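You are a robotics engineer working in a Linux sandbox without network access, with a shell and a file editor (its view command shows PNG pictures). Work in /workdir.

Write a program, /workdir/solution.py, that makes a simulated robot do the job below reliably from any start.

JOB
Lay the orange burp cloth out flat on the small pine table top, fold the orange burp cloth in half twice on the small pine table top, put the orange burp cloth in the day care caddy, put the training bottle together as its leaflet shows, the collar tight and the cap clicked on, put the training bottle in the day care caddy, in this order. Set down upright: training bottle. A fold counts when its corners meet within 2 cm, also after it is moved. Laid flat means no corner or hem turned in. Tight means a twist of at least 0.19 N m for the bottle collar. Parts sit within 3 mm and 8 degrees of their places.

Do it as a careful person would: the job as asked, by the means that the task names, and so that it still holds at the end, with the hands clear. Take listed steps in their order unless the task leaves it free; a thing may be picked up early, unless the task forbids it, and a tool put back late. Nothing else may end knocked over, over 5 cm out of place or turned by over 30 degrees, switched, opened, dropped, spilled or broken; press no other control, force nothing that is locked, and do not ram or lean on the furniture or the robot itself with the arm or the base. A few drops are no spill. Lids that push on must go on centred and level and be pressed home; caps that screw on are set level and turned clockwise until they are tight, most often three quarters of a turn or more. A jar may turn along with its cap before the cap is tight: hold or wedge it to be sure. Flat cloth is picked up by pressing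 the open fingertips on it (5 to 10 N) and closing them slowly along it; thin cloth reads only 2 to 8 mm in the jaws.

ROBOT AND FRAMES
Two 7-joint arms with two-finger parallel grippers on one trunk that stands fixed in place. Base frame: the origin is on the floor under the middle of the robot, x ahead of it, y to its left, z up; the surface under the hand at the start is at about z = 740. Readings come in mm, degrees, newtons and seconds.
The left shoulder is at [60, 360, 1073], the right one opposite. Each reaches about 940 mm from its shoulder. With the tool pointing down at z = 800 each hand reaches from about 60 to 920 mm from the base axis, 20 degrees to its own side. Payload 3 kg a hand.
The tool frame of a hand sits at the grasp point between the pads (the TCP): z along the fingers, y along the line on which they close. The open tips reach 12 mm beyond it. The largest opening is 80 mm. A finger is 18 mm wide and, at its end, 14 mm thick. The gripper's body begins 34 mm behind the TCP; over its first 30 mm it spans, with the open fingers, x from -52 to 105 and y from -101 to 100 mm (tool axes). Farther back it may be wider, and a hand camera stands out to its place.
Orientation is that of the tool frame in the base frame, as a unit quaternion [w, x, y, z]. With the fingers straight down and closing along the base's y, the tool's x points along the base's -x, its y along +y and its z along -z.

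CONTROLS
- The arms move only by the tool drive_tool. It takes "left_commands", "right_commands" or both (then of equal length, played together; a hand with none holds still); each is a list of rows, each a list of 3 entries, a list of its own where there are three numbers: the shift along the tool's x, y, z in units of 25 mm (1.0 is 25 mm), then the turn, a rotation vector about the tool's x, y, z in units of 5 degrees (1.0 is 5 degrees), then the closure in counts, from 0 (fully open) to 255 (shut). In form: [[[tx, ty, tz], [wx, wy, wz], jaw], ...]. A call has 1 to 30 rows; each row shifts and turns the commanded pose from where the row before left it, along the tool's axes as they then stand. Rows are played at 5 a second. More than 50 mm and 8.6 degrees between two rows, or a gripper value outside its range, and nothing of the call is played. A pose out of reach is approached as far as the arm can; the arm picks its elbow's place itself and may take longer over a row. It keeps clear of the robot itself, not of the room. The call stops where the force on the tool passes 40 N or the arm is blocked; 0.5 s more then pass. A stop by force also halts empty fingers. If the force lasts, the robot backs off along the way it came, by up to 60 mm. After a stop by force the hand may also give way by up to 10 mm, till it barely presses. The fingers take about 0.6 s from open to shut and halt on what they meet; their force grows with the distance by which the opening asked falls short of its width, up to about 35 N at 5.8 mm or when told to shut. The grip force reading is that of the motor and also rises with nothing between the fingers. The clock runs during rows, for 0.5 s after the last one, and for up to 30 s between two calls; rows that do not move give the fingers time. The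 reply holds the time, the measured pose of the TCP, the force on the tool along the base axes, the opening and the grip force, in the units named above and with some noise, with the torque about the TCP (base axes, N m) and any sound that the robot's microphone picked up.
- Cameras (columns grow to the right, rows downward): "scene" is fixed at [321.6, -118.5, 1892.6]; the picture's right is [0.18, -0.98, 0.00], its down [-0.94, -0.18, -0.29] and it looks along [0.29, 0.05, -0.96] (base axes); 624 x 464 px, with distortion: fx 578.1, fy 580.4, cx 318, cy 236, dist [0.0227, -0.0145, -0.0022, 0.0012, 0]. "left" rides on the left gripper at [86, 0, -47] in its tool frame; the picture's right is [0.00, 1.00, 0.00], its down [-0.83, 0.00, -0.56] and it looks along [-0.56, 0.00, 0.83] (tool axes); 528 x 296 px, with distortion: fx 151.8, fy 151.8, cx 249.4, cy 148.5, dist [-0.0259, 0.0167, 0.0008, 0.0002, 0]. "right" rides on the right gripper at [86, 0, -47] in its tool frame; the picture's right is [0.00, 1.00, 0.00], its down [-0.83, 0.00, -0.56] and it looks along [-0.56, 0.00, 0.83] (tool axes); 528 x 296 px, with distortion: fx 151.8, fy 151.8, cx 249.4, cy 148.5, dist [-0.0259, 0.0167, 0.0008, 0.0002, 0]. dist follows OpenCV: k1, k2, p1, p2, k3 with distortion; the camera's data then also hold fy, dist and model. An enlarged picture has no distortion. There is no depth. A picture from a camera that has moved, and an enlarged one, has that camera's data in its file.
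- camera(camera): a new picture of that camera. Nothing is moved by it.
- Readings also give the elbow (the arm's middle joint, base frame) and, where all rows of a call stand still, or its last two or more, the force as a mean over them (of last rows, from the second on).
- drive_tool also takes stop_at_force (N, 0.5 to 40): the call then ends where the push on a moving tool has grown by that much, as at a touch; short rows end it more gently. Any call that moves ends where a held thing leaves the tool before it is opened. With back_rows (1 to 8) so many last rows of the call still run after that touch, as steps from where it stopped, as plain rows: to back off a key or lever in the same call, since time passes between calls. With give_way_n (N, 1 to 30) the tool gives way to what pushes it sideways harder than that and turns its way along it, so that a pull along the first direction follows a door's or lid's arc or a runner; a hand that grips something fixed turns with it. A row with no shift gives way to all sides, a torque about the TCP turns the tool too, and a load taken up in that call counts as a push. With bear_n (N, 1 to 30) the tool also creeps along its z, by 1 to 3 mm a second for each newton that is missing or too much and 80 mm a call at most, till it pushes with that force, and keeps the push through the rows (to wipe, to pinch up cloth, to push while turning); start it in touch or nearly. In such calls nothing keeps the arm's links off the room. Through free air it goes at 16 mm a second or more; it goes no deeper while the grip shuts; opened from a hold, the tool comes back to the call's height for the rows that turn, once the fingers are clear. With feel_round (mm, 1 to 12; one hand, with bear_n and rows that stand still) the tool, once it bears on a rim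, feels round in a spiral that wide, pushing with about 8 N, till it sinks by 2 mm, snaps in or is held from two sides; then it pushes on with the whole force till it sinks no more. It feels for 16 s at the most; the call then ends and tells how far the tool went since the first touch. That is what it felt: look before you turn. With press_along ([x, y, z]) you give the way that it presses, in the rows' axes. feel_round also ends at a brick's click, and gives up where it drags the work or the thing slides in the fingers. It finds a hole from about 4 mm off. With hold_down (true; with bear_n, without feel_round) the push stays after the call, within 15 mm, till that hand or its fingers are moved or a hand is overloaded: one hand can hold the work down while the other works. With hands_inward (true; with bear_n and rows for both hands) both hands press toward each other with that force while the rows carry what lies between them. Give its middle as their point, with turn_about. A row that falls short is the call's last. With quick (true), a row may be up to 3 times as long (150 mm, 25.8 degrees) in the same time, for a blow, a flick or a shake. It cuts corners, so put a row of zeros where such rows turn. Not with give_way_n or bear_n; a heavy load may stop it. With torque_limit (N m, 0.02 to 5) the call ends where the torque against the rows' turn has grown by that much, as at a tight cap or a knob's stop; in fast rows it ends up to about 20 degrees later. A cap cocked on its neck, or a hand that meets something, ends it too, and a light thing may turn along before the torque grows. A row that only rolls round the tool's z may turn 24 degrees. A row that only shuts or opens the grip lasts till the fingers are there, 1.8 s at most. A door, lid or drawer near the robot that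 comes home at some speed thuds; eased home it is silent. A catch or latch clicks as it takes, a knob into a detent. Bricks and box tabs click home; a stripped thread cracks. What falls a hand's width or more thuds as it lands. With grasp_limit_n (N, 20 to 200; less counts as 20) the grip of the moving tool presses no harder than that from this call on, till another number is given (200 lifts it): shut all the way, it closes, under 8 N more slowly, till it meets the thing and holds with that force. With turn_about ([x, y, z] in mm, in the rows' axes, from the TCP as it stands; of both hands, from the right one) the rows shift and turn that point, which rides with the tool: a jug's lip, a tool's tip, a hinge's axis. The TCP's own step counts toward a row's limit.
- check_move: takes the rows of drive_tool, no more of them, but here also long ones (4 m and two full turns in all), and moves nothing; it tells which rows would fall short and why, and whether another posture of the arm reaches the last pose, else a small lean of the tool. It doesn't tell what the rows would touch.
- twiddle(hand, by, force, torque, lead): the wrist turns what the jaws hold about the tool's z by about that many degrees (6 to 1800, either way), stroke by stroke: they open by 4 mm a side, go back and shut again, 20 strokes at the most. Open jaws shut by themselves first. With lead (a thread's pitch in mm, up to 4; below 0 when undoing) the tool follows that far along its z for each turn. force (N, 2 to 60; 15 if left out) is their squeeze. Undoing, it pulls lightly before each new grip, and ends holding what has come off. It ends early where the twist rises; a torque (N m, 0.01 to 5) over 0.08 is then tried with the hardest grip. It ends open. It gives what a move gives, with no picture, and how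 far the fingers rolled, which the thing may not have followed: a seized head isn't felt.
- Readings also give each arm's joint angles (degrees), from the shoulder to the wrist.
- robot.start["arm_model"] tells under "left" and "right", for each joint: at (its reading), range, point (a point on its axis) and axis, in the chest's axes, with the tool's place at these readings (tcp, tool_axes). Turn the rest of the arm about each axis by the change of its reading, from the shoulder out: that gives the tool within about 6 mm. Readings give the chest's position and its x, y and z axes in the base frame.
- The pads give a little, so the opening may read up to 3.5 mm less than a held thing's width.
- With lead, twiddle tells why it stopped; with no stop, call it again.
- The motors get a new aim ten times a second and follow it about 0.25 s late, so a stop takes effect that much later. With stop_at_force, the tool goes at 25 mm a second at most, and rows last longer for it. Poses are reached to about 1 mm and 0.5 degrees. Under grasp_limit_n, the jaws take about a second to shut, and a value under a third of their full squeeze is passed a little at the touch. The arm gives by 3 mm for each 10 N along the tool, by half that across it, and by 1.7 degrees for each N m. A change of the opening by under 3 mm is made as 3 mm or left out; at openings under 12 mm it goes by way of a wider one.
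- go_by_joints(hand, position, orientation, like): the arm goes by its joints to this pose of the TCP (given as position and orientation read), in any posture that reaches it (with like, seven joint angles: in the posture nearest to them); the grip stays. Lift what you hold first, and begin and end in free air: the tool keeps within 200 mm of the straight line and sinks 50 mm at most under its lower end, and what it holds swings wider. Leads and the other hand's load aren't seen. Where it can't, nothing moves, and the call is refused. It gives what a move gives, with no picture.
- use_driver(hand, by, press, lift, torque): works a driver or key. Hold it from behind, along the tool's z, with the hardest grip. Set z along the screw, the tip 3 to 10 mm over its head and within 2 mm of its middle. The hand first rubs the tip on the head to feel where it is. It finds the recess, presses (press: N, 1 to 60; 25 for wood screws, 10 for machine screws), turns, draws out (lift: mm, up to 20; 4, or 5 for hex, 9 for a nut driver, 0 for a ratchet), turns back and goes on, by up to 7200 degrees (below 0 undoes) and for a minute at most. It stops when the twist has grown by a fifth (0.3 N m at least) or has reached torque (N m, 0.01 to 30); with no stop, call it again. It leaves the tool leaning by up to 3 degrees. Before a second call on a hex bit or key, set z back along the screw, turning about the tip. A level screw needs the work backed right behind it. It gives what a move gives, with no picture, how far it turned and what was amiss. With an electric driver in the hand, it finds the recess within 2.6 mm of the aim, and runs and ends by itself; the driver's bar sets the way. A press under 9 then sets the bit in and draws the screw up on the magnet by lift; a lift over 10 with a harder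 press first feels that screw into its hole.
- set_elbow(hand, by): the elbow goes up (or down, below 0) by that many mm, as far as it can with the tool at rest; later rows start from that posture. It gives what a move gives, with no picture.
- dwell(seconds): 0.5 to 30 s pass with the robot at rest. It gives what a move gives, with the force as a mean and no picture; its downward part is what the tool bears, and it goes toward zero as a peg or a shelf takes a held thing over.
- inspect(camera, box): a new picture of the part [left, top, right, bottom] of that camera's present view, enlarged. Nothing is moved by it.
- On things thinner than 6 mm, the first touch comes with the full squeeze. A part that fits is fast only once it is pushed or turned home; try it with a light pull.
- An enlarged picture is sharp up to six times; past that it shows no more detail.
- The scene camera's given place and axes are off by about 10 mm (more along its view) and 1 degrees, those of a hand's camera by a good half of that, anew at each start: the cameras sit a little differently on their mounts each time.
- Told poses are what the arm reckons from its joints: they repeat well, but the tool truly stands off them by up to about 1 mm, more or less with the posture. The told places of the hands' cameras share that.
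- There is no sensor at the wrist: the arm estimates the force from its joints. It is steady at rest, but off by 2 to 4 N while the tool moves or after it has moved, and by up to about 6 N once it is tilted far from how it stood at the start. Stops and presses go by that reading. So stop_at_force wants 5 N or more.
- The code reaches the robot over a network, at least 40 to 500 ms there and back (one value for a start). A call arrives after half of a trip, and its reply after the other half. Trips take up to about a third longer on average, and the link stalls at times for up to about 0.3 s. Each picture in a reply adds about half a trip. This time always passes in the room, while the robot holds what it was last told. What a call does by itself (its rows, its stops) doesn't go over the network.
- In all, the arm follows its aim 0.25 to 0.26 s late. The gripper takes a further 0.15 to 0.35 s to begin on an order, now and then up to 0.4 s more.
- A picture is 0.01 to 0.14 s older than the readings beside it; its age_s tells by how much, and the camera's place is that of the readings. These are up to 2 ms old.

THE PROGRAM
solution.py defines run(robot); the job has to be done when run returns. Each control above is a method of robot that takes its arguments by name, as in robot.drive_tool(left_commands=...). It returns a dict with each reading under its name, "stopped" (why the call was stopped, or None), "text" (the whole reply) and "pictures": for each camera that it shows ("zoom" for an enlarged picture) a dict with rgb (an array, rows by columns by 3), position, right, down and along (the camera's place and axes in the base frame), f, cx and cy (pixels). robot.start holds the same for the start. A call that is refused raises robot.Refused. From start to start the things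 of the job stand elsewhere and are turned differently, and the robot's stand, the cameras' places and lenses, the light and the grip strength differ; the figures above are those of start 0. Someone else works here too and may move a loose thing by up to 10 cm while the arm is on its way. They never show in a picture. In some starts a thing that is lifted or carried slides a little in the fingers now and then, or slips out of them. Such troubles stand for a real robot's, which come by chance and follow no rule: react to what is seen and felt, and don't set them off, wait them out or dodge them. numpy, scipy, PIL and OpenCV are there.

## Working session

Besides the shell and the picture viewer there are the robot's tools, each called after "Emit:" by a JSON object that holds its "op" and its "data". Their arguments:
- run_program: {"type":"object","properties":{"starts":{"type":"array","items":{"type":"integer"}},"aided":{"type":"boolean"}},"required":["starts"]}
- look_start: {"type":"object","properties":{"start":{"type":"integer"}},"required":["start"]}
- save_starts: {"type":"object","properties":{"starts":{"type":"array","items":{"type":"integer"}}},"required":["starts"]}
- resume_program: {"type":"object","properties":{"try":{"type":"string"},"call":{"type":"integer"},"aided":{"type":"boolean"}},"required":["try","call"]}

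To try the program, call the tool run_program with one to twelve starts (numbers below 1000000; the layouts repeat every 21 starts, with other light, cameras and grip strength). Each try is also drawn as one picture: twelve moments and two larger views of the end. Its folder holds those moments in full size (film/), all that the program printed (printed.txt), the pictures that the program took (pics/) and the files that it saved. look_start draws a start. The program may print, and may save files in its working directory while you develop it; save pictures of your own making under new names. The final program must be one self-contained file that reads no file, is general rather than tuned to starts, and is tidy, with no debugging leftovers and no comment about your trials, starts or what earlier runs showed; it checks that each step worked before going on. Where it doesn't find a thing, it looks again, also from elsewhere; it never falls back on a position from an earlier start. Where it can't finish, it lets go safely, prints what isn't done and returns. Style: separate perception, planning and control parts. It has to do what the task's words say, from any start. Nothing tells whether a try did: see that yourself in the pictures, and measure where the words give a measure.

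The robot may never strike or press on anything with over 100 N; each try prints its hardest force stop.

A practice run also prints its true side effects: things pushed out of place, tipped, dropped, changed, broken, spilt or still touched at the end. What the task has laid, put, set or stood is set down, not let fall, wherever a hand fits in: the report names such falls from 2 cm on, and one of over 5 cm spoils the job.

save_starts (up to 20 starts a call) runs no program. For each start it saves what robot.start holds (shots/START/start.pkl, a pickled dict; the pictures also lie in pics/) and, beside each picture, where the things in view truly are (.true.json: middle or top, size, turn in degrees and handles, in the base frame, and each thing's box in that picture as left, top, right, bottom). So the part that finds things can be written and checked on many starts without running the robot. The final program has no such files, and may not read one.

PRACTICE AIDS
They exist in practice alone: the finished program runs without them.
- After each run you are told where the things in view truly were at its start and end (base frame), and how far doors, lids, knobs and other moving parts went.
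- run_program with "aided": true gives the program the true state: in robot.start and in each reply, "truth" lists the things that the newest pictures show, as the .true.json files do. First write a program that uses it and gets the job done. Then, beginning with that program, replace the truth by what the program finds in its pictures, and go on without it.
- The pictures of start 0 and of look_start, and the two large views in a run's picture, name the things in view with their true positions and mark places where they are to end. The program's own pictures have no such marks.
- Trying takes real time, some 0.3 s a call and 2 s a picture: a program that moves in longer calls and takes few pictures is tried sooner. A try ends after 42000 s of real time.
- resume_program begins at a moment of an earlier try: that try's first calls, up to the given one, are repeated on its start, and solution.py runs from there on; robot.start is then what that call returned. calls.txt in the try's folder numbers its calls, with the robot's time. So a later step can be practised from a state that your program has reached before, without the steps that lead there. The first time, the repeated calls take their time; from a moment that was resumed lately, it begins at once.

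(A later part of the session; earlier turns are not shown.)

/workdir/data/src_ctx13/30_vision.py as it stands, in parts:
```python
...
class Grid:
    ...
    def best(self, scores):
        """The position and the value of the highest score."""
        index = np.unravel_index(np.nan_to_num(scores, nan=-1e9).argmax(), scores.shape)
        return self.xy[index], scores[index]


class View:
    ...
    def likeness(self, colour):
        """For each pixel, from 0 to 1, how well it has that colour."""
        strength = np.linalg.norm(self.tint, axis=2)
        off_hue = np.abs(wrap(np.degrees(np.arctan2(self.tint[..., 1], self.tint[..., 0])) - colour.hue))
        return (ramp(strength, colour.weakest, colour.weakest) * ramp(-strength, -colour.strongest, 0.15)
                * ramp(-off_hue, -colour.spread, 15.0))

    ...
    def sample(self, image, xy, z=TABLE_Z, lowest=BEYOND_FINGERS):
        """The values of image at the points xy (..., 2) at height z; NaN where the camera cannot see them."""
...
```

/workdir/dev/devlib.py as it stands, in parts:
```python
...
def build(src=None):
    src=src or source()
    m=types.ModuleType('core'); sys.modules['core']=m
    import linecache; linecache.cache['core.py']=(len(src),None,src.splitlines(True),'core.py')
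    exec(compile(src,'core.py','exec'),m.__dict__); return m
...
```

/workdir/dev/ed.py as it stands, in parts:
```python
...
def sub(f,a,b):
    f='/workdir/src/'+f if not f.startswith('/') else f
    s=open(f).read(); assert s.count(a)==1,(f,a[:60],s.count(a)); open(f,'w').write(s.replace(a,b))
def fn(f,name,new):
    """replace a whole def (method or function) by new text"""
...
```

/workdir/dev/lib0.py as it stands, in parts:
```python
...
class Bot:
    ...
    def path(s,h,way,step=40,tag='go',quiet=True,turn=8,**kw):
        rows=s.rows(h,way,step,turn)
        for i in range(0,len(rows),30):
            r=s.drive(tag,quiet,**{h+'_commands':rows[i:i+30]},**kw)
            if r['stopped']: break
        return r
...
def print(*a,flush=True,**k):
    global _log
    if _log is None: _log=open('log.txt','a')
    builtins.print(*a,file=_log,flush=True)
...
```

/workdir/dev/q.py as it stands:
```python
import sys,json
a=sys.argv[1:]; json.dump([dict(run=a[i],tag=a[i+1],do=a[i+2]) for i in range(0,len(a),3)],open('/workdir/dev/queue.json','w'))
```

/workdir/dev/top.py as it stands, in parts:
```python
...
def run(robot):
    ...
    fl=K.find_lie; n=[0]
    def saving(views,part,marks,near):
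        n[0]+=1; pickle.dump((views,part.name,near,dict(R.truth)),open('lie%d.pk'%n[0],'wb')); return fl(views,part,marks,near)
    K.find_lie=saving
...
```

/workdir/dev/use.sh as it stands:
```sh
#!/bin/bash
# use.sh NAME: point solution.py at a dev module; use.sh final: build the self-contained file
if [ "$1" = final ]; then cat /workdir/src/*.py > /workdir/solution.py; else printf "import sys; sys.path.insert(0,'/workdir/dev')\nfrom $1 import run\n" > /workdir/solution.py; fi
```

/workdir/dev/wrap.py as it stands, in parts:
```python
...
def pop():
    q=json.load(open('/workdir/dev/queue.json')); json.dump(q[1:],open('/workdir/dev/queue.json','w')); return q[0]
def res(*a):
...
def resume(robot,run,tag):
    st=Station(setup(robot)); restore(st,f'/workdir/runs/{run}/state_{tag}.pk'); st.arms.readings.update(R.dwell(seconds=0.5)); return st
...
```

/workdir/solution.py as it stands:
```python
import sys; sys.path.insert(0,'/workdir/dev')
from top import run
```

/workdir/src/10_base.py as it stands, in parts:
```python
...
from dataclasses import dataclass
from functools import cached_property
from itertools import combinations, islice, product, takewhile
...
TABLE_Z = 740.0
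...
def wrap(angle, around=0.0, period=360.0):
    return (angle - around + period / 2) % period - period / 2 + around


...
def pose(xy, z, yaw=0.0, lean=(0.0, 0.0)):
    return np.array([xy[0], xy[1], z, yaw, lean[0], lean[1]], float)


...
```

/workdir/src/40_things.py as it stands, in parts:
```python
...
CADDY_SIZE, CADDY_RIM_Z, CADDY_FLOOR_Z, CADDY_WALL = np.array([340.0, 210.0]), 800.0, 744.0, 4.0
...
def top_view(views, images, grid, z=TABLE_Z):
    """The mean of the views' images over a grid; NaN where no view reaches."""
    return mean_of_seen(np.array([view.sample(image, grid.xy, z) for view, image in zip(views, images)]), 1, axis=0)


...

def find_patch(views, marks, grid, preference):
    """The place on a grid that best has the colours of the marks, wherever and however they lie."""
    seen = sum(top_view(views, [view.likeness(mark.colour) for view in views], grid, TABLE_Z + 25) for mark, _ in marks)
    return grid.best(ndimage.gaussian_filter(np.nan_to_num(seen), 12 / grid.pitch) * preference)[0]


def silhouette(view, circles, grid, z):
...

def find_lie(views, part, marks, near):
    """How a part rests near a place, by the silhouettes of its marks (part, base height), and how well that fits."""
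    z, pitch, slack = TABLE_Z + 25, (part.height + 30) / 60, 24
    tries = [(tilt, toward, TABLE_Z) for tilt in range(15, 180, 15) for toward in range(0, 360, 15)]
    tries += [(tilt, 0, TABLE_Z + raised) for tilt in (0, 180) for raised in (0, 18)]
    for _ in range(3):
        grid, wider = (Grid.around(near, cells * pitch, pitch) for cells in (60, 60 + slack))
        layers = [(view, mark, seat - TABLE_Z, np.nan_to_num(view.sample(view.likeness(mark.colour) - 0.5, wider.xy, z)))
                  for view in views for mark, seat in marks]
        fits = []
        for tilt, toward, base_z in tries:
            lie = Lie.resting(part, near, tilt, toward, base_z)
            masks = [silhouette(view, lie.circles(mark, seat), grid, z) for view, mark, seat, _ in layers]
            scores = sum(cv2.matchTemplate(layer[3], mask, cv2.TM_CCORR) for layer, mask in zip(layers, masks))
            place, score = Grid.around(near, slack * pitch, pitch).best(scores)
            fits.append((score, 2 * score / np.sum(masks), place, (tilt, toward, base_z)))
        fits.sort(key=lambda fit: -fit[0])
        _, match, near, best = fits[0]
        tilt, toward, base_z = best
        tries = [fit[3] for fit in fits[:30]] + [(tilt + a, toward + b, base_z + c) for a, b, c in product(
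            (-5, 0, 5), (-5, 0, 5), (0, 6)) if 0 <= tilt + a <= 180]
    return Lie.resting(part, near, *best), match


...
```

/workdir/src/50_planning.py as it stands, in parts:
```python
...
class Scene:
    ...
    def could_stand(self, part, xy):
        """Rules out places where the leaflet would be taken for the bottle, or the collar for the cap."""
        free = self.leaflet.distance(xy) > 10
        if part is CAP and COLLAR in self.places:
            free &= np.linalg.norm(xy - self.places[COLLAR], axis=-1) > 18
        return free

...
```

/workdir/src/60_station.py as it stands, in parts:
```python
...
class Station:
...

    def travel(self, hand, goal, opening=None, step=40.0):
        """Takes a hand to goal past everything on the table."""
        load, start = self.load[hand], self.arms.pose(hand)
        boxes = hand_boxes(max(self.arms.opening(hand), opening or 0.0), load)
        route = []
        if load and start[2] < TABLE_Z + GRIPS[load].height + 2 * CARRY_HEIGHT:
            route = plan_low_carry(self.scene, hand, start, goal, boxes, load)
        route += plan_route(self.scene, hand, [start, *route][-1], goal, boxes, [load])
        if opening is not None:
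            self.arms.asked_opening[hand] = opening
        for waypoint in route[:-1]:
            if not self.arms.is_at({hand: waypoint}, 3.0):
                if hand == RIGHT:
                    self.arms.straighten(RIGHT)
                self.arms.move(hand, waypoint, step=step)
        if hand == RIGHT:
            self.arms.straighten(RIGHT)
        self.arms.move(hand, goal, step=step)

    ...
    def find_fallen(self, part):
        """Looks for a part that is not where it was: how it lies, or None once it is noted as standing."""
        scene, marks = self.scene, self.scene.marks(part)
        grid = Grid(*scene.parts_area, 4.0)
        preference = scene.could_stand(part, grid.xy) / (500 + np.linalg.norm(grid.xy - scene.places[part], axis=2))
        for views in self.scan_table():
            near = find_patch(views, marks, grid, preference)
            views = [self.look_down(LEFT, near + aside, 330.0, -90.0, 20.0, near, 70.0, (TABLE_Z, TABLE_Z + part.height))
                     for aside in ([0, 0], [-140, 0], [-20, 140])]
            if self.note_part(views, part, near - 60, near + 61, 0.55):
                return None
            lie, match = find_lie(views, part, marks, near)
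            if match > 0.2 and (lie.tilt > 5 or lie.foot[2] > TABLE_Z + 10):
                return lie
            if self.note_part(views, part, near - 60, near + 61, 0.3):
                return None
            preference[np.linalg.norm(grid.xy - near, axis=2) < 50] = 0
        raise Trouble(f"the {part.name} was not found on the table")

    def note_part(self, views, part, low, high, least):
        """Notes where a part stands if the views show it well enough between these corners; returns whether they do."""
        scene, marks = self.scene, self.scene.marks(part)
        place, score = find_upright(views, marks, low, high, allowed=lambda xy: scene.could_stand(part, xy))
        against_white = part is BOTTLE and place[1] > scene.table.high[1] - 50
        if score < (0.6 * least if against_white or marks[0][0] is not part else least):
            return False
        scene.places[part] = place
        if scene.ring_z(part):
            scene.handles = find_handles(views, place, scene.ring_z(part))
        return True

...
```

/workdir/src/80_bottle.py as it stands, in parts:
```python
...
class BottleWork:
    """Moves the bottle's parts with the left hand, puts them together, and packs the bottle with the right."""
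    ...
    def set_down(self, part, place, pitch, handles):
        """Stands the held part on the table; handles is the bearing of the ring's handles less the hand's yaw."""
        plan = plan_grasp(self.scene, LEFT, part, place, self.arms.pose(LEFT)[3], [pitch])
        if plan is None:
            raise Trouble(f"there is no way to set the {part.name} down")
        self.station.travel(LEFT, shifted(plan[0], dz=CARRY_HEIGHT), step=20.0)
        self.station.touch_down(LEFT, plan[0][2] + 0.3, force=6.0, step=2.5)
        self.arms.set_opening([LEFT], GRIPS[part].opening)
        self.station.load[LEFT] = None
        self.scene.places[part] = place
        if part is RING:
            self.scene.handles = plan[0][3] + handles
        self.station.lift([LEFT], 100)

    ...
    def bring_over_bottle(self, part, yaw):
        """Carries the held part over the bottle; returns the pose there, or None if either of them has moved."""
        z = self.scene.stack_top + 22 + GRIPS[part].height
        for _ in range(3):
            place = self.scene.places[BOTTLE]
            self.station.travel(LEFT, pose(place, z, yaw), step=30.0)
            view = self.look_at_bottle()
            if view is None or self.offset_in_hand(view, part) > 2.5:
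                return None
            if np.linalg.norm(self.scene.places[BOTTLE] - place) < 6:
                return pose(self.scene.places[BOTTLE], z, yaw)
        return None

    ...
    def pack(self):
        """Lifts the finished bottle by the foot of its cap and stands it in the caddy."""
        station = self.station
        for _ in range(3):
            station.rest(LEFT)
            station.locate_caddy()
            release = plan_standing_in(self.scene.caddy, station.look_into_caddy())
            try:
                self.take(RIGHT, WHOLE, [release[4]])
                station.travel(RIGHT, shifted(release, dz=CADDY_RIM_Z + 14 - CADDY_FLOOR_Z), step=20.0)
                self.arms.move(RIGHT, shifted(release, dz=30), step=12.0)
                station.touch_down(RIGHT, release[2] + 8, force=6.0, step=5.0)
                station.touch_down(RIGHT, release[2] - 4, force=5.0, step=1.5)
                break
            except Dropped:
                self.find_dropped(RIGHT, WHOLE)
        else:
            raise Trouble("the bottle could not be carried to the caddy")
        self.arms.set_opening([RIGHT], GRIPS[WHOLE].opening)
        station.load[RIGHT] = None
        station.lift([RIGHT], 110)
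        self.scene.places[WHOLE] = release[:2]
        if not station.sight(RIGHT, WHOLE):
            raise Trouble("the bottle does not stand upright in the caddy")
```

```bash
cd /workdir && cat > dev/e6.py <<'E'
from wrap import *
import wrap
def run(robot):
    q=pop(); st=resume(robot,q['run'],q['tag']); a=st.arms; R=wrap.R; b=BottleWork(st)
    exec(q['do'],dict(globals(),st=st,b=b,a=a,R=R))
E
dev/use.sh e6
T="
a.asked_opening[LEFT]=0.; g=a.pose(LEFT)
try:
    a.move(LEFT,shifted(g,dz=H),step=7.); a.move(LEFT,shifted(g,-130,-55,H),step=S); res('no slip',H,S)
except Dropped:
    p=a.pose(LEFT); a.set_opening([LEFT],80.); st.lift([LEFT],100); R.dwell(seconds=2); R.camera(camera='left'); t=R.truth['bottle nipple']; res(H,S,'hand',p[:3],t['centre'],t['tilt'])
"
python dev/q.py 117_start249 vent "H,S=14,30$T" 117_start249 vent "H,S=22,30$T" 117_start249 vent "H,S=14,12$T" 117_start249 vent "H,S=22,12$T"; grep -A12 "^40 " runs/113_start219/calls.log | cut -c1-200 | head -5; grep -E "^3[7-9] " runs/113_start219/calls.log | cut -c1-160;  grep "bottle" runs/113_start219/steps.log | head -12 | cut -c1-200
```

```text
40 57.0 drive_tool  l[9] [718.3, 330.5, 868.2] F[0.8, 0.0, 0.3] Tz0.19 w21.6 g0.1 E[302, 358, 1290] ["left joints allow a turn about the tool's z of: [150.0, -240.0]", 'stopped in row 6 (left hand): t
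# ! set_down bottle [753.9 391.2] 0.00 186.29 something slipped out of a hand
41 58.5 drive_tool  l[1] [718.1, 330.4, 868.3] F[0.6, 0.0, 0.3] Tz0.15 w79.9 g0.0 E[302, 358, 1290] ["left joints allow a turn about the tool's z of: [150.0, -240.0]"]
42 59.6 drive_tool  l[2] [718.1, 330.4, 878.2] F[-0.3, 0.3, -0.3] Tz0.02 w79.9 g0.0 E[299, 359, 1295] ["left joints allow a turn about the tool's z of: [150.0, -240.0]"]
43 60.7 drive_tool  l[2] [718.1, 330.3, 927.4] F[-0.2, 0.9, 0.2] Tz0.02 w79.9 g0.1 E[280, 359, 1312] ["left joints allow a turn about the tool's z of: [150.0, -240.0]"]
37 52.7 drive_tool {'grasp_limit_n': 20} l[3] [651.1, 219.4, 832.2] F[0.1, 0.9, -0.4] Tz0.06 w41.6 g17.4 E[287, 323, 1304] ["left joints allow a turn about the 
38 53.8 drive_tool  l[2] [651.0, 219.0, 845.8] F[-1.3, 2.8, -0.2] Tz-0.04 w41.6 g17.3 E[280, 322, 1311] ["left joints allow a turn about the tool's z of: [170.0
39 54.8 drive_tool  l[1] [650.6, 219.2, 867.5] F[-0.4, 1.8, 0.6] Tz0.0 w41.6 g17.6 E[271, 325, 1320] ["left joints allow a turn about the tool's z of: [170.0, -
30 find_upright ((bottle 740.00)) [ 398.9 -248.8] [1058.9  446.2] -> ([650.9 220.4] 0.68) (err [-0.1  1.4] tz 740.00 tilt 0)
34 find_upright ((bottle 740.00)) [630.9 200.4] [671.9 241.4] -> ([650.9 219.2] 0.82) (err [-0.1  0.2] tz 740.00 tilt 0)
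34 hover_over left bottle (0 7 -7 14 -14 20 -20 27 34) -> [650.9 219.2 832.  -88.3   0.   -0. ]
38 take left bottle -> [650.9 219.2 832.  -88.3   0.   -0. ]
38 plan_parking bottle -> [753.9 391.2]
40 ! set_down bottle [753.9 391.2] 0.00 186.29 something slipped out of a hand
50 find_upright ((bottle 740.00)) [ 398.9 -248.8] [1058.9  446.2] -> ([922.2 101.2] 0.31) (err [ 185.2 -233.8] tz 729.00 tilt 92)
56 find_upright ((bottle 740.00)) [ 398.9 -248.8] [1058.9  446.2] -> ([723.2 324.4] 0.17) (err [-13.8 -10.6] tz 729.00 tilt 92)
63 find_upright ((bottle 740.00)) [ 398.9 -248.8] [1058.9  446.2] -> ([925.7 111.2] 0.18) (err [ 188.7 -223.8] tz 729.00 tilt 92)
63 ! find_dropped left bottle the bottle was not found standing on the table
63 ! shift bottle the bottle was not found standing on the table
63 ! clear_cloth_zone the bottle was not found standing on the table
```

Emit:
{"op": "resume_program", "data": {"try": "117_start249", "call": 469, "aided": true}}

```text
start 249: the program ran to its end; ended at 723 s after 3 calls; force stops 2, the hardest at 54 N; side effects: none; picture: runs/121_start249/film.png
truly, at the start (base frame, mm): orange burp cloth middle [413.0, -73.0, 751.0], its own corners [[318.0, -172.0, 741.0], [556.0, -235.0, 745.0], [509.0, 31.0, 741.0], [269.0, 91.0, 742.0]], 60% lying open; small pine table top top [610.0, -83.0, 740.0], turned 90.0 degrees; day caddy top [470.0, -395.0, 744.0], turned -90.0 degrees; training bottle middle [541.0, 211.0, 789.0], turned -7.0 degrees; name band middle [765.0, 264.0, 749.0], turned -86.0 degrees; handle ring middle [308.0, 289.0, 757.0], turned 73.0 degrees; air vent middle [415.0, 146.0, 751.0], turned 150.0 degrees; bottle nipple middle [642.0, 163.0, 758.0], turned -101.0 degrees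; bottle collar middle [315.0, 158.0, 752.0], turned -32.0 degrees; travel cap middle [793.0, 166.0, 761.0], turned 102.0 degrees; bottle leaflet middle [794.0, -157.0, 873.0], turned -96.0 degrees; day care caddy middle [470.0, -395.0, 770.0], turned -90.0 degrees; chocolate chip blondie middle [510.0, 483.0, 754.0], turned -93.0 degrees; lemon bar middle [400.0, 483.0, 754.0], turned -89.0 degrees; small baking sheet middle [455.0, 520.0, 746.0], turned -90.0 degrees
truly, at the end (base frame, mm): orange burp cloth middle [472.0, -399.0, 746.0], its own corners [[381.0, -335.0, 745.0], [382.0, -333.0, 745.0], [386.0, -339.0, 748.0], [385.0, -332.0, 747.0]], 26% lying open; small pine table top top [610.0, -83.0, 740.0], turned 90.0 degrees; day caddy top [470.0, -395.0, 744.0], turned -90.0 degrees; training bottle middle [569.0, 138.0, 771.0], turned -83.0 degrees; name band middle [584.0, 142.0, 772.0], turned -74.0 degrees; handle ring middle [326.0, 100.0, 757.0], turned 121.0 degrees; air vent middle [417.0, 171.0, 751.0], turned 153.0 degrees; bottle nipple middle [642.0, 163.0, 758.0], turned -101.0 degrees; bottle collar middle [427.0, 339.0, 752.0], turned 13.0 degrees; travel cap middle [793.0, 166.0, 761.0], turned 102.0 degrees; day care caddy middle [470.0, -395.0, 770.0], turned -90.0 degrees; bottle leaflet middle [794.0, -157.0, 873.0], turned -96.0 degrees; chocolate chip blondie middle [510.0, 483.0, 754.0], turned -93.0 degrees; lemon bar middle [400.0, 483.0, 754.0], turned -89.0 degrees; small baking sheet middle [455.0, 520.0, 746.0], turned -90.0 degrees
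```

Emit:
{"op": "resume_program", "data": {"try": "117_start249", "call": 469, "aided": true}}

```text
start 249: the program ran to its end; ended at 723 s after 3 calls; force stops 0; side effects: none; picture: runs/122_start249/film.png
truly, at the start (base frame, mm): orange burp cloth middle [413.0, -73.0, 751.0], its own corners [[318.0, -172.0, 741.0], [556.0, -235.0, 745.0], [509.0, 31.0, 741.0], [269.0, 91.0, 742.0]], 60% lying open; small pine table top top [610.0, -83.0, 740.0], turned 90.0 degrees; day caddy top [470.0, -395.0, 744.0], turned -90.0 degrees; training bottle middle [541.0, 211.0, 789.0], turned -7.0 degrees; name band middle [765.0, 264.0, 749.0], turned -86.0 degrees; handle ring middle [308.0, 289.0, 757.0], turned 73.0 degrees; air vent middle [415.0, 146.0, 751.0], turned 150.0 degrees; bottle nipple middle [642.0, 163.0, 758.0], turned -101.0 degrees; bottle collar middle [315.0, 158.0, 752.0], turned -32.0 degrees; travel cap middle [793.0, 166.0, 761.0], turned 102.0 degrees; bottle leaflet middle [794.0, -157.0, 873.0], turned -96.0 degrees; day care caddy middle [470.0, -395.0, 770.0], turned -90.0 degrees; chocolate chip blondie middle [510.0, 483.0, 754.0], turned -93.0 degrees; lemon bar middle [400.0, 483.0, 754.0], turned -89.0 degrees; small baking sheet middle [455.0, 520.0, 746.0], turned -90.0 degrees
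truly, at the end (base frame, mm): orange burp cloth middle [472.0, -399.0, 746.0], its own corners [[381.0, -335.0, 745.0], [382.0, -333.0, 745.0], [386.0, -339.0, 748.0], [385.0, -332.0, 747.0]], 26% lying open; small pine table top top [610.0, -83.0, 740.0], turned 90.0 degrees; day caddy top [470.0, -395.0, 744.0], turned -90.0 degrees; training bottle middle [566.0, 178.0, 770.0], turned 105.0 degrees; name band middle [586.0, 169.0, 772.0], turned -113.0 degrees; handle ring middle [326.0, 100.0, 757.0], turned 121.0 degrees; air vent middle [417.0, 171.0, 751.0], turned 153.0 degrees; bottle nipple middle [642.0, 163.0, 758.0], turned -101.0 degrees; bottle collar middle [427.0, 339.0, 752.0], turned 13.0 degrees; travel cap middle [793.0, 166.0, 761.0], turned 102.0 degrees; day care caddy middle [470.0, -395.0, 770.0], turned -90.0 degrees; bottle leaflet middle [794.0, -157.0, 873.0], turned -96.0 degrees; chocolate chip blondie middle [510.0, 483.0, 754.0], turned -93.0 degrees; lemon bar middle [400.0, 483.0, 754.0], turned -89.0 degrees; small baking sheet middle [455.0, 520.0, 746.0], turned -90.0 degrees
```

Emit:
{"op": "resume_program", "data": {"try": "117_start249", "call": 469, "aided": true}}

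```text
start 249: the program ran to its end; ended at 724 s after 3 calls; force stops 0; side effects: none; picture: runs/123_start249/film.png
truly, at the start (base frame, mm): orange burp cloth middle [413.0, -73.0, 751.0], its own corners [[318.0, -172.0, 741.0], [556.0, -235.0, 745.0], [509.0, 31.0, 741.0], [269.0, 91.0, 742.0]], 60% lying open; small pine table top top [610.0, -83.0, 740.0], turned 90.0 degrees; day caddy top [470.0, -395.0, 744.0], turned -90.0 degrees; training bottle middle [541.0, 211.0, 789.0], turned -7.0 degrees; name band middle [765.0, 264.0, 749.0], turned -86.0 degrees; handle ring middle [308.0, 289.0, 757.0], turned 73.0 degrees; air vent middle [415.0, 146.0, 751.0], turned 150.0 degrees; bottle nipple middle [642.0, 163.0, 758.0], turned -101.0 degrees; bottle collar middle [315.0, 158.0, 752.0], turned -32.0 degrees; travel cap middle [793.0, 166.0, 761.0], turned 102.0 degrees; bottle leaflet middle [794.0, -157.0, 873.0], turned -96.0 degrees; day care caddy middle [470.0, -395.0, 770.0], turned -90.0 degrees; chocolate chip blondie middle [510.0, 483.0, 754.0], turned -93.0 degrees; lemon bar middle [400.0, 483.0, 754.0], turned -89.0 degrees; small baking sheet middle [455.0, 520.0, 746.0], turned -90.0 degrees
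truly, at the end (base frame, mm): orange burp cloth middle [472.0, -399.0, 746.0], its own corners [[381.0, -335.0, 745.0], [382.0, -333.0, 745.0], [386.0, -339.0, 748.0], [385.0, -332.0, 747.0]], 26% lying open; small pine table top top [610.0, -83.0, 740.0], turned 90.0 degrees; day caddy top [470.0, -395.0, 744.0], turned -90.0 degrees; training bottle middle [570.0, 140.0, 771.0], turned -85.0 degrees; name band middle [587.0, 144.0, 772.0], turned -78.0 degrees; handle ring middle [326.0, 100.0, 757.0], turned 121.0 degrees; air vent middle [417.0, 171.0, 751.0], turned 153.0 degrees; bottle nipple middle [643.0, 163.0, 758.0], turned -100.0 degrees; bottle collar middle [427.0, 339.0, 752.0], turned 13.0 degrees; travel cap middle [793.0, 166.0, 761.0], turned 102.0 degrees; day care caddy middle [470.0, -395.0, 770.0], turned -90.0 degrees; bottle leaflet middle [794.0, -157.0, 873.0], turned -96.0 degrees; chocolate chip blondie middle [510.0, 483.0, 754.0], turned -93.0 degrees; lemon bar middle [400.0, 483.0, 754.0], turned -89.0 degrees; small baking sheet middle [455.0, 520.0, 746.0], turned -90.0 degrees
```

Emit:
{"op": "resume_program", "data": {"try": "117_start249", "call": 469, "aided": true}}

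```text
start 249: the program ran to its end; ended at 724 s after 3 calls; force stops 0; side effects: none; picture: runs/124_start249/film.png
truly, at the start (base frame, mm): orange burp cloth middle [413.0, -73.0, 751.0], its own corners [[318.0, -172.0, 741.0], [556.0, -235.0, 745.0], [509.0, 31.0, 741.0], [269.0, 91.0, 742.0]], 60% lying open; small pine table top top [610.0, -83.0, 740.0], turned 90.0 degrees; day caddy top [470.0, -395.0, 744.0], turned -90.0 degrees; training bottle middle [541.0, 211.0, 789.0], turned -7.0 degrees; name band middle [765.0, 264.0, 749.0], turned -86.0 degrees; handle ring middle [308.0, 289.0, 757.0], turned 73.0 degrees; air vent middle [415.0, 146.0, 751.0], turned 150.0 degrees; bottle nipple middle [642.0, 163.0, 758.0], turned -101.0 degrees; bottle collar middle [315.0, 158.0, 752.0], turned -32.0 degrees; travel cap middle [793.0, 166.0, 761.0], turned 102.0 degrees; bottle leaflet middle [794.0, -157.0, 873.0], turned -96.0 degrees; day care caddy middle [470.0, -395.0, 770.0], turned -90.0 degrees; chocolate chip blondie middle [510.0, 483.0, 754.0], turned -93.0 degrees; lemon bar middle [400.0, 483.0, 754.0], turned -89.0 degrees; small baking sheet middle [455.0, 520.0, 746.0], turned -90.0 degrees
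truly, at the end (base frame, mm): orange burp cloth middle [472.0, -399.0, 746.0], its own corners [[381.0, -335.0, 745.0], [382.0, -333.0, 745.0], [386.0, -339.0, 748.0], [385.0, -332.0, 747.0]], 26% lying open; small pine table top top [610.0, -83.0, 740.0], turned 90.0 degrees; day caddy top [470.0, -395.0, 744.0], turned -90.0 degrees; training bottle middle [566.0, 178.0, 770.0], turned 105.0 degrees; name band middle [586.0, 169.0, 772.0], turned -113.0 degrees; handle ring middle [326.0, 100.0, 757.0], turned 121.0 degrees; air vent middle [417.0, 171.0, 751.0], turned 153.0 degrees; bottle nipple middle [642.0, 163.0, 758.0], turned -101.0 degrees; bottle collar middle [427.0, 339.0, 752.0], turned 13.0 degrees; travel cap middle [793.0, 166.0, 761.0], turned 102.0 degrees; day care caddy middle [470.0, -395.0, 770.0], turned -90.0 degrees; bottle leaflet middle [794.0, -157.0, 873.0], turned -96.0 degrees; chocolate chip blondie middle [510.0, 483.0, 754.0], turned -93.0 degrees; lemon bar middle [400.0, 483.0, 754.0], turned -89.0 degrees; small baking sheet middle [455.0, 520.0, 746.0], turned -90.0 degrees
```

```bash
cd /workdir && tail -4 dev/results.txt
```

```text
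121 no slip 14 30
122 no slip 22 30
123 no slip 14 12
124 no slip 22 12
```

```bash
cd /workdir && python - <<'E'
import sys; sys.path.insert(0,'/workdir/dev')
from ed import *
fn('40_things.py','find_patch','''
def find_patch(views, marks, grid, preference):
    """The place on a grid that best has the colours of the marks, wherever and however they lie."""
    seen = sum(top_view(views, [view.likeness(mark.colour) for view in views], grid, TABLE_Z + 25) for mark, _ in marks)
    return grid.best(ndimage.gaussian_filter(np.nan_to_num(seen) * preference, 12 / grid.pitch))[0]
''')
sub('40_things.py','def find_lie(views, part, marks, near):','def find_lie(views, part, marks, near, allowed):')
sub('40_things.py','''        layers = [(view, mark, seat - TABLE_Z, np.nan_to_num(view.sample(view.likeness(mark.colour) - 0.5, wider.xy, z)))
                  for view in views for mark, seat in marks]
''','''        layers = [(view, mark, seat - TABLE_Z,
                   np.nan_to_num(view.sample(view.likeness(mark.colour), wider.xy, z) * allowed(wider.xy) - 0.5))
                  for view in views for mark, seat in marks]
''')
sub('60_station.py','''        preference = scene.could_stand(part, grid.xy) / (500 + np.linalg.norm(grid.xy - scene.places[part], axis=2))
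''','''        allowed = partial(scene.could_stand, part)
        preference = allowed(grid.xy) / (500 + np.linalg.norm(grid.xy - scene.places[part], axis=2))
''')
sub('60_station.py','find_lie(views, part, marks, near)','find_lie(views, part, marks, near, allowed)')
sub('60_station.py','allowed=lambda xy: scene.could_stand(part, xy)','allowed=partial(scene.could_stand, part)')
sub('10_base.py','import cached_property','import cached_property, partial')
sub('60_station.py','''    def travel(self, hand, goal, opening=None, step=40.0):
        """Takes a hand to goal past everything on the table."""
        load, start = self.load[hand], self.arms.pose(hand)
''','''    def travel(self, hand, goal, opening=None):
        """Takes a hand to goal past everything on the table; slowly if it carries a part."""
        load, start = self.load[hand], self.arms.pose(hand)
        step = 14.0 if load else 40.0
''')
sub('80_bottle.py',"dz=CARRY_HEIGHT), step=20.0)","dz=CARRY_HEIGHT))")
sub('80_bottle.py',"pose(place, z, yaw), step=30.0)","pose(place, z, yaw))")
sub('80_bottle.py',"14 - CADDY_FLOOR_Z), step=20.0)","14 - CADDY_FLOOR_Z))")
sub('/workdir/dev/top.py',"def saving(views,part,marks,near):","def saving(views,part,marks,near,al):")
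sub('/workdir/dev/top.py',"fl(views,part,marks,near)","fl(views,part,marks,near,al)")
E
grep -n "travel(" src/*.py | grep step; grep -E "KEEP (packed|assembled)" runs/117_start2{26,37,40,41,43}/steps.log; python - <<'E'
import pickle,sys; sys.path.insert(0,'/workdir/dev')
from devlib import *; K=build()
for r in (226,237,240,241,243):
    d=pickle.load(open(f'/workdir/runs/117_start{r}/state_packed.pk','rb'))['scene']; print(r,d['table']['centre'],d['leaflet']['centre'],{k:v.astype(int).tolist() for k,v in d['places'].items()})
E
```

```text
runs/117_start226/steps.log:313 KEEP packed 313
runs/117_start226/steps.log:503 KEEP assembled 503
runs/117_start237/steps.log:298 KEEP packed 298
runs/117_start237/steps.log:618 KEEP assembled 618
runs/117_start240/steps.log:312 KEEP packed 312
runs/117_start240/steps.log:567 KEEP assembled 567
runs/117_start241/steps.log:286 KEEP packed 286
runs/117_start241/steps.log:509 KEEP assembled 509
runs/117_start243/steps.log:345 KEEP packed 345
runs/117_start243/steps.log:567 KEEP assembled 567
226 [710.5 -81.9] [ 951.3 -114.8] {'bottle': [747, 210], 'name band': [778, 99], 'handle ring': [476, 239], 'air vent': [465, 345], 'nipple': [576, 170], 'collar': [590, 268], 'cap': [754, 309]}
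237 [709.7 -82.1] [945.3  -5.6] {'bottle': [639, 297], 'name band': [759, 209], 'handle ring': [425, 209], 'air vent': [477, 317], 'nipple': [637, 175], 'collar': [743, 376], 'cap': [740, 81]}
240 [761.4 -29.8] [961.7 -80. ] {'bottle': [765, 363], 'name band': [781, 232], 'handle ring': [485, 297], 'air vent': [585, 222], 'collar': [667, 343], 'cap': [863, 368], 'nipple': [569, 342]}
241 [609.3 -82.3] [828.1 -95.8] {'bottle': [375, 350], 'name band': [564, 222], 'handle ring': [331, 216], 'air vent': [555, 312], 'nipple': [655, 251], 'collar': [427, 263], 'cap': [802, 188]}
243 [ 710.7 -132.6] [ 946.6 -132.8] {'bottle': [705, 209], 'name band': [785, 62], 'handle ring': [415, 159], 'air vent': [632, 281], 'nipple': [506, 237], 'collar': [870, 210], 'cap': [594, 130]}
```

```bash
cd /workdir && dev/use.sh top && python dev/q.py 117_start226 packed "
st.rest(RIGHT)
case(CAP,(520,0),-110)
case(VENT,(620,30),-130,p0=-25,p1=55)
case(COLLAR,(450,100),-130,p0=-28,p1=56)
case(BOTTLE,(560,-110),-120,p0=0,p1=60)
" 117_start226 assembled "
st.rest(RIGHT)
case(WHOLE,(520,100),-120,p0=0,p1=70)
b.pack(); res('packed',R.truth['training bottle'])
"
```

```text
(no output)
```

Emit:
{"op": "resume_program", "data": {"try": "117_start226", "call": 313, "aided": true}}

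```text
start 226: the program ran to its end; ended at 895 s after 173 calls; force stops 0; side effects: training bottle was let fall 2 cm into its place; picture: runs/125_start226/film.png
truly, at the start (base frame, mm): orange burp cloth middle [563.0, -112.0, 751.0], its own corners [[468.0, -212.0, 741.0], [704.0, -277.0, 746.0], [660.0, -10.0, 741.0], [422.0, 53.0, 742.0]], 60% lying open; small pine table top top [710.0, -82.0, 740.0], turned 90.0 degrees; day caddy top [570.0, -395.0, 744.0], turned -90.0 degrees; training bottle middle [642.0, 142.0, 789.0], turned -60.0 degrees; name band middle [778.0, 101.0, 749.0], turned 35.0 degrees; handle ring middle [475.0, 240.0, 757.0], turned 166.0 degrees; air vent middle [464.0, 346.0, 751.0], turned 78.0 degrees; bottle nipple middle [476.0, 145.0, 758.0], turned 165.0 degrees; bottle collar middle [590.0, 269.0, 752.0], turned 18.0 degrees; travel cap middle [753.0, 310.0, 761.0], turned 30.0 degrees; day care caddy middle [570.0, -395.0, 770.0], turned -90.0 degrees; lemon bar middle [500.0, 483.0, 754.0], turned -89.0 degrees; chocolate chip blondie middle [610.0, 483.0, 754.0], turned -93.0 degrees; bottle leaflet middle [947.0, -118.0, 873.0], turned -87.0 degrees
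truly, at the end (base frame, mm): orange burp cloth middle [581.0, -394.0, 747.0], its own corners [[491.0, -331.0, 745.0], [489.0, -334.0, 745.0], [493.0, -338.0, 748.0], [482.0, -335.0, 746.0]], 27% lying open; small pine table top top [710.0, -82.0, 740.0], turned 90.0 degrees; day caddy top [570.0, -395.0, 744.0], turned -90.0 degrees; training bottle middle [577.0, -96.0, 770.0], turned -16.0 degrees; name band middle [778.0, 101.0, 749.0], turned 35.0 degrees; handle ring middle [475.0, 240.0, 757.0], turned 166.0 degrees; air vent middle [516.0, 288.0, 751.0], turned 48.0 degrees; bottle nipple middle [576.0, 170.0, 758.0], turned 162.0 degrees; bottle collar middle [436.0, 114.0, 752.0], turned -106.0 degrees; travel cap middle [516.0, -22.0, 766.0], turned -99.0 degrees; day care caddy middle [570.0, -395.0, 770.0], turned -90.0 degrees; bottle leaflet middle [947.0, -118.0, 873.0], turned -87.0 degrees
```

Emit:
{"op": "resume_program", "data": {"try": "117_start226", "call": 503, "aided": true}}

```text
start 226: the program crashed; ended at 1062 s after 90 calls; force stops 0; side effects: none; picture: runs/126_start226/film.png
truly, at the start (base frame, mm): orange burp cloth middle [563.0, -112.0, 751.0], its own corners [[468.0, -212.0, 741.0], [704.0, -277.0, 746.0], [660.0, -10.0, 741.0], [422.0, 53.0, 742.0]], 60% lying open; small pine table top top [710.0, -82.0, 740.0], turned 90.0 degrees; day caddy top [570.0, -395.0, 744.0], turned -90.0 degrees; training bottle middle [642.0, 142.0, 789.0], turned -60.0 degrees; name band middle [778.0, 101.0, 749.0], turned 35.0 degrees; handle ring middle [475.0, 240.0, 757.0], turned 166.0 degrees; air vent middle [464.0, 346.0, 751.0], turned 78.0 degrees; bottle nipple middle [476.0, 145.0,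 758.0], turned 165.0 degrees; bottle collar middle [590.0, 269.0, 752.0], turned 18.0 degrees; travel cap middle [753.0, 310.0, 761.0], turned 30.0 degrees; day care caddy middle [570.0, -395.0, 770.0], turned -90.0 degrees; lemon bar middle [500.0, 483.0, 754.0], turned -89.0 degrees; chocolate chip blondie middle [610.0, 483.0, 754.0], turned -93.0 degrees; bottle leaflet middle [947.0, -118.0, 873.0], turned -87.0 degrees
truly, at the end (base frame, mm): orange burp cloth middle [581.0, -394.0, 747.0], its own corners [[491.0, -331.0, 745.0], [489.0, -334.0, 745.0], [493.0, -338.0, 748.0], [482.0, -335.0, 746.0]], 27% lying open; small pine table top top [710.0, -82.0, 740.0], turned 90.0 degrees; day caddy top [570.0, -395.0, 744.0], turned -90.0 degrees; training bottle middle [552.0, 158.0, 781.0], turned -73.0 degrees; name band middle [565.0, 181.0, 774.0], turned -42.0 degrees; handle ring middle [530.0, 119.0, 794.0], turned 49.0 degrees; air vent middle [528.0, 115.0, 793.0], turned -6.0 degrees; bottle nipple middle [518.0, 98.0, 799.0], turned 141.0 degrees; bottle collar middle [528.0, 117.0, 794.0], turned -37.0 degrees; travel cap middle [515.0, 93.0, 801.0], turned -5.0 degrees; day care caddy middle [570.0, -395.0, 770.0], turned -90.0 degrees
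Traceback (most recent call last):
  File "/workdir/dev/top.py", line 19, in run
    exec(q['do'],dict(globals(),st=st,b=b,a=st.arms,R=R,case=case))
    ~~~~^^^^^^^^^^^^^^^^^^^^^^^^^^^^^^^^^^^^^^^^^^^^^^^^^^^^^^^^^^^
  File "<string>", line 4, in <module>
  File "/workdir/dev/wrap.py", line 24, in w
    try: r=fn(*a,**k)
           ~~^^^^^^^^
  File "core.py", line 1918, in pack
    self.take(RIGHT, WHOLE, [release[4]])
    ~~~~~~~~~^^^^^^^^^^^^^^^^^^^^^^^^^^^^
  File "/workdir/dev/wrap.py", line 24, in w
    try: r=fn(*a,**k)
           ~~^^^^^^^^
  File "core.py", line 1669, in take
    grasp = self.hover_over(hand, part, pitches)
  File "/workdir/dev/wrap.py", line 24, in w
    try: r=fn(*a,**k)
           ~~^^^^^^^^
  File "core.py", line 1659, in hover_over
    self.find_again(part)
    ~~~~~~~~~~~~~~~^^^^^^
  File "/workdir/dev/wrap.py", line 24, in w
    try: r=fn(*a,**k)
           ~~^^^^^^^^
  File "core.py", line 1738, in find_again
    lie = self.station.find_fallen(part)
  File "core.py", line 1343, in find_fallen
    views = [self.look_down(LEFT, near + aside, 330.0, -90.0, 20.0, near, 70.0, (TABLE_Z, TABLE_Z + part.height))
             ~~~~~~~~~~~~~~^^^^^^^^^^^^^^^^^^^^^^^^^^^^^^^^^^^^^^^^^^^^^^^^^^^^^^^^^^^^^^^^^^^^^^^^^^^^^^^^^^^^^^
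  File "core.py", line 1261, in look_down
    self.travel(hand, plan_lookout(hand, camera_xy, distance, yaw, tilt), FULL_OPENING)
    ~~~~~~~~~~~^^^^^^^^^^^^^^^^^^^^^^^^^^^^^^^^^^^^^^^^^^^^^^^^^^^^^^^^^^^^^^^^^^^^^^^^
  File "core.py", line 1250, in travel
    self.arms.move(hand, waypoint, step=step)
    ~~~~~~~~~~~~~~^^^^^^^^^^^^^^^^^^^^^^^^^^^
  File "core.py", line 201, in move
    self.move_together({hand: goal}, step, **options)
    ~~~~~~~~~~~~~~~~~~^^^^^^^^^^^^^^^^^^^^^^^^^^^^^^^
  File "core.py", line 198, in move_together
    raise Trouble(f"a hand did not get where it was sent ({stopped or 'out of reach'})")
core.Trouble: a hand did not get where it was sent (out of reach)
```

```bash
cd /workdir && tail -6 dev/results.txt; grep -hv -E "plan_low|hover_over|find_patch" runs/12[56]*/steps.log | cut -c1-210
```

```text
124 no slip 22 12
125 cap TROUBLE a hand did not get where it was sent (out of reach)
125 air vent TROUBLE a hand did not get where it was sent (out of reach)
125 collar tilt 0 err [ 1.  -0.9] looks 3
125 bottle TROUBLE a hand did not get where it was sent (out of reach)
126 training bottle TROUBLE a hand did not get where it was sent (out of reach)
7 find_upright ((cap 740.00)) [734.  289.9] [775.  330.9] -> ([753.3 310.1] 0.59) (err [0.3 0.1] tz 740.00 tilt 0)
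11 take left cap (-20) -> [ 753.3  310.1  771.  -149.1   17.2   10.3]
36 find_upright (. . .) ((cap 740.00)) [514.5 196.6] [635.5 317.6] -> ([552.5 274.4] 0.06) (err [ 36.5 296.4] tz 729.00 tilt 134)
36 find_lie (. . .) cap ((cap 740.00)) [574.5 256.6] -> (Lie[589.1 268.8 740. ] t0 b0 -0.56) (mid [589.1 268.8 761.5] true {'centre': [516.0, -22.0, 766.0], 'tilt': 134})
36 find_upright (. . .) ((cap 740.00)) [514.5 196.6] [635.5 317.6] -> ([552.5 274.4] 0.06) (err [ 36.5 296.4] tz 729.00 tilt 134)
52 find_upright (. . .) ((cap 740.00)) [558.5 224.6] [679.5 345.6] -> ([598.3 227.6] 0.09) (err [ 82.3 249.6] tz 729.00 tilt 134)
52 find_lie (. . .) cap ((cap 740.00)) [618.5 284.6] -> (Lie[589.3 270.  740. ] t0 b0 -0.54) (mid [589.3 270.  761.5] true {'centre': [516.0, -22.0, 766.0], 'tilt': 134})
52 find_upright (. . .) ((cap 740.00)) [558.5 224.6] [679.5 345.6] -> ([598.3 227.6] 0.09) (err [ 82.3 249.6] tz 729.00 tilt 134)
56 ! find_again cap a hand did not get where it was sent (out of reach)
56 > let_go
62 let_go -> None
66 find_upright ((air vent 740.00)) [445.  325.9] [486.  366.9] -> ([464.3 346.4] 0.75) (err [0.3 0.4] tz 740.00 tilt 0)
70 take left air vent (-25) -> [464.3 346.4 770.8  13.  -24.4  -5.6]
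73 > let_go
85 let_go -> None
89 find_upright ((collar 740.00)) [570.8 248.9] [611.8 289.9] -> ([589.8 268.4] 0.74) (err [-0.2 -0.6] tz 740.00 tilt 0)
93 take left collar (-28) -> [ 589.8  268.4  766.2 -124.7   16.    23. ]
118 find_upright (. . .) ((collar 740.00)) [386.5  56.6] [507.5 177.6] -> ([450.3 110.4] 0.18) (err [ 3.3 -6.6] tz 735.00 tilt 90)
118 find_lie (. . .) collar ((collar 740.00)) [446.5 116.6] -> (Lie[455.2 125.6 766.1] t90 b235 0.81) (mid [448.3 115.7 766.1] true {'centre': [447.0, 117.0, 766.0], 'tilt': 90})
123 can_follow left 35 True
131 stand_up collar Lie[455.2 125.6 766.1] t90 b235 -> None
147 find_upright (. . .) ((collar 740.00)) [390.5  64.6] [511.5 185.6] -> ([437.  113.1] 0.70) (err [ 1.  -0.9] tz 740.00 tilt 0)
147 find_again collar -> None
151 find_upright ((bottle 740.00)) [727.3 190.9] [768.3 231.9] -> ([747.3 210.4] 0.75) (err [ 0.3 -0.6] tz 740.00 tilt 0)
155 take left bottle (0) -> [747.3 210.4 832.  -87.2   0.   -0. ]
166 ! find_again bottle a hand did not get where it was sent (out of reach)
166 > let_go
173 let_go -> None
4 find_upright ((name band 744.00) (handle ring 818.00)) [445.5 -20.9] [486.5  20.1] -> ([465.3  -0.9] 0.32) (err [-0.7 -0.9] tz 745.00 tilt 0)
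4 find_handles [465.3  -0.9] 818.00 -> 60.00 (60.00 (825.00 850.00))
8 take left training bottle (0) -> [ 465.3   -0.9  864.  -116.7   -0.    -0. ]
32 find_upright (. . .) ((name band 744.00) (handle ring 818.00)) [510.5 120.6] [631.5 241.6] -> ([565.8 171.9] 0.06) (err [ 0.8 -9.1] tz 727.00 tilt 77)
32 find_lie (. . .) training bottle ((name band 744.00) (handle ring 818.00)) [570.5 180.6] -> (Lie[575.  197.1 772.9] t90 b245 0.03) (mid [544.  130.5 772.9] true {'centre': [552.0, 158.0, 781.0], 'tilt': 75})
32 find_upright (. . .) ((name band 744.00) (handle ring 818.00)) [510.5 120.6] [631.5 241.6] -> ([565.8 171.9] 0.06) (err [ 0.8 -9.1] tz 727.00 tilt 77)
42 ! find_again training bottle a hand did not get where it was sent (out of reach)
42 > let_go
48 let_go -> None
52 find_caddy Box[710.5 -81.9][720. 935.]0.0 -> Box[ 568.6 -396.6][340. 210.]0.2
56 find_cloth [ 568.6 -396.6] [180. 115.] 750.00 -> 0.259 Box[ 581.7 -395.5][193.9 146.3]3.3 [[491,-473],[678,-463],[675,-321],[486,-336]] TRUE [[491,-331,745],[489,-334,745],[493,-338,748],[482,-335,746]] top 
60 find_upright ((name band 744.00) (handle ring 818.00)) [500.  80.] [541. 121.] -> ([526.  110.8] 0.12) (err [-39.  -70.2] tz 727.00 tilt 77)
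80 find_upright (. . .) ((name band 744.00) (handle ring 818.00)) [510.5 120.6] [631.5 241.6] -> ([564.8 172.4] 0.06) (err [-0.2 -8.6] tz 727.00 tilt 77)
80 find_lie (. . .) training bottle ((name band 744.00) (handle ring 818.00)) [570.5 180.6] -> (Lie[574.8 194.1 773. ] t90 b240 0.03) (mid [538.1 130.5 773. ] true {'centre': [552.0, 158.0, 781.0], 'tilt': 75})
80 find_upright (. . .) ((name band 744.00) (handle ring 818.00)) [510.5 120.6] [631.5 241.6] -> ([564.8 172.4] 0.06) (err [-0.2 -8.6] tz 727.00 tilt 77)
90 ! find_again training bottle a hand did not get where it was sent (out of reach)
90 ! take right training bottle (0.00) a hand did not get where it was sent (out of reach)
90 ! pack a hand did not get where it was sent (out of reach)
```

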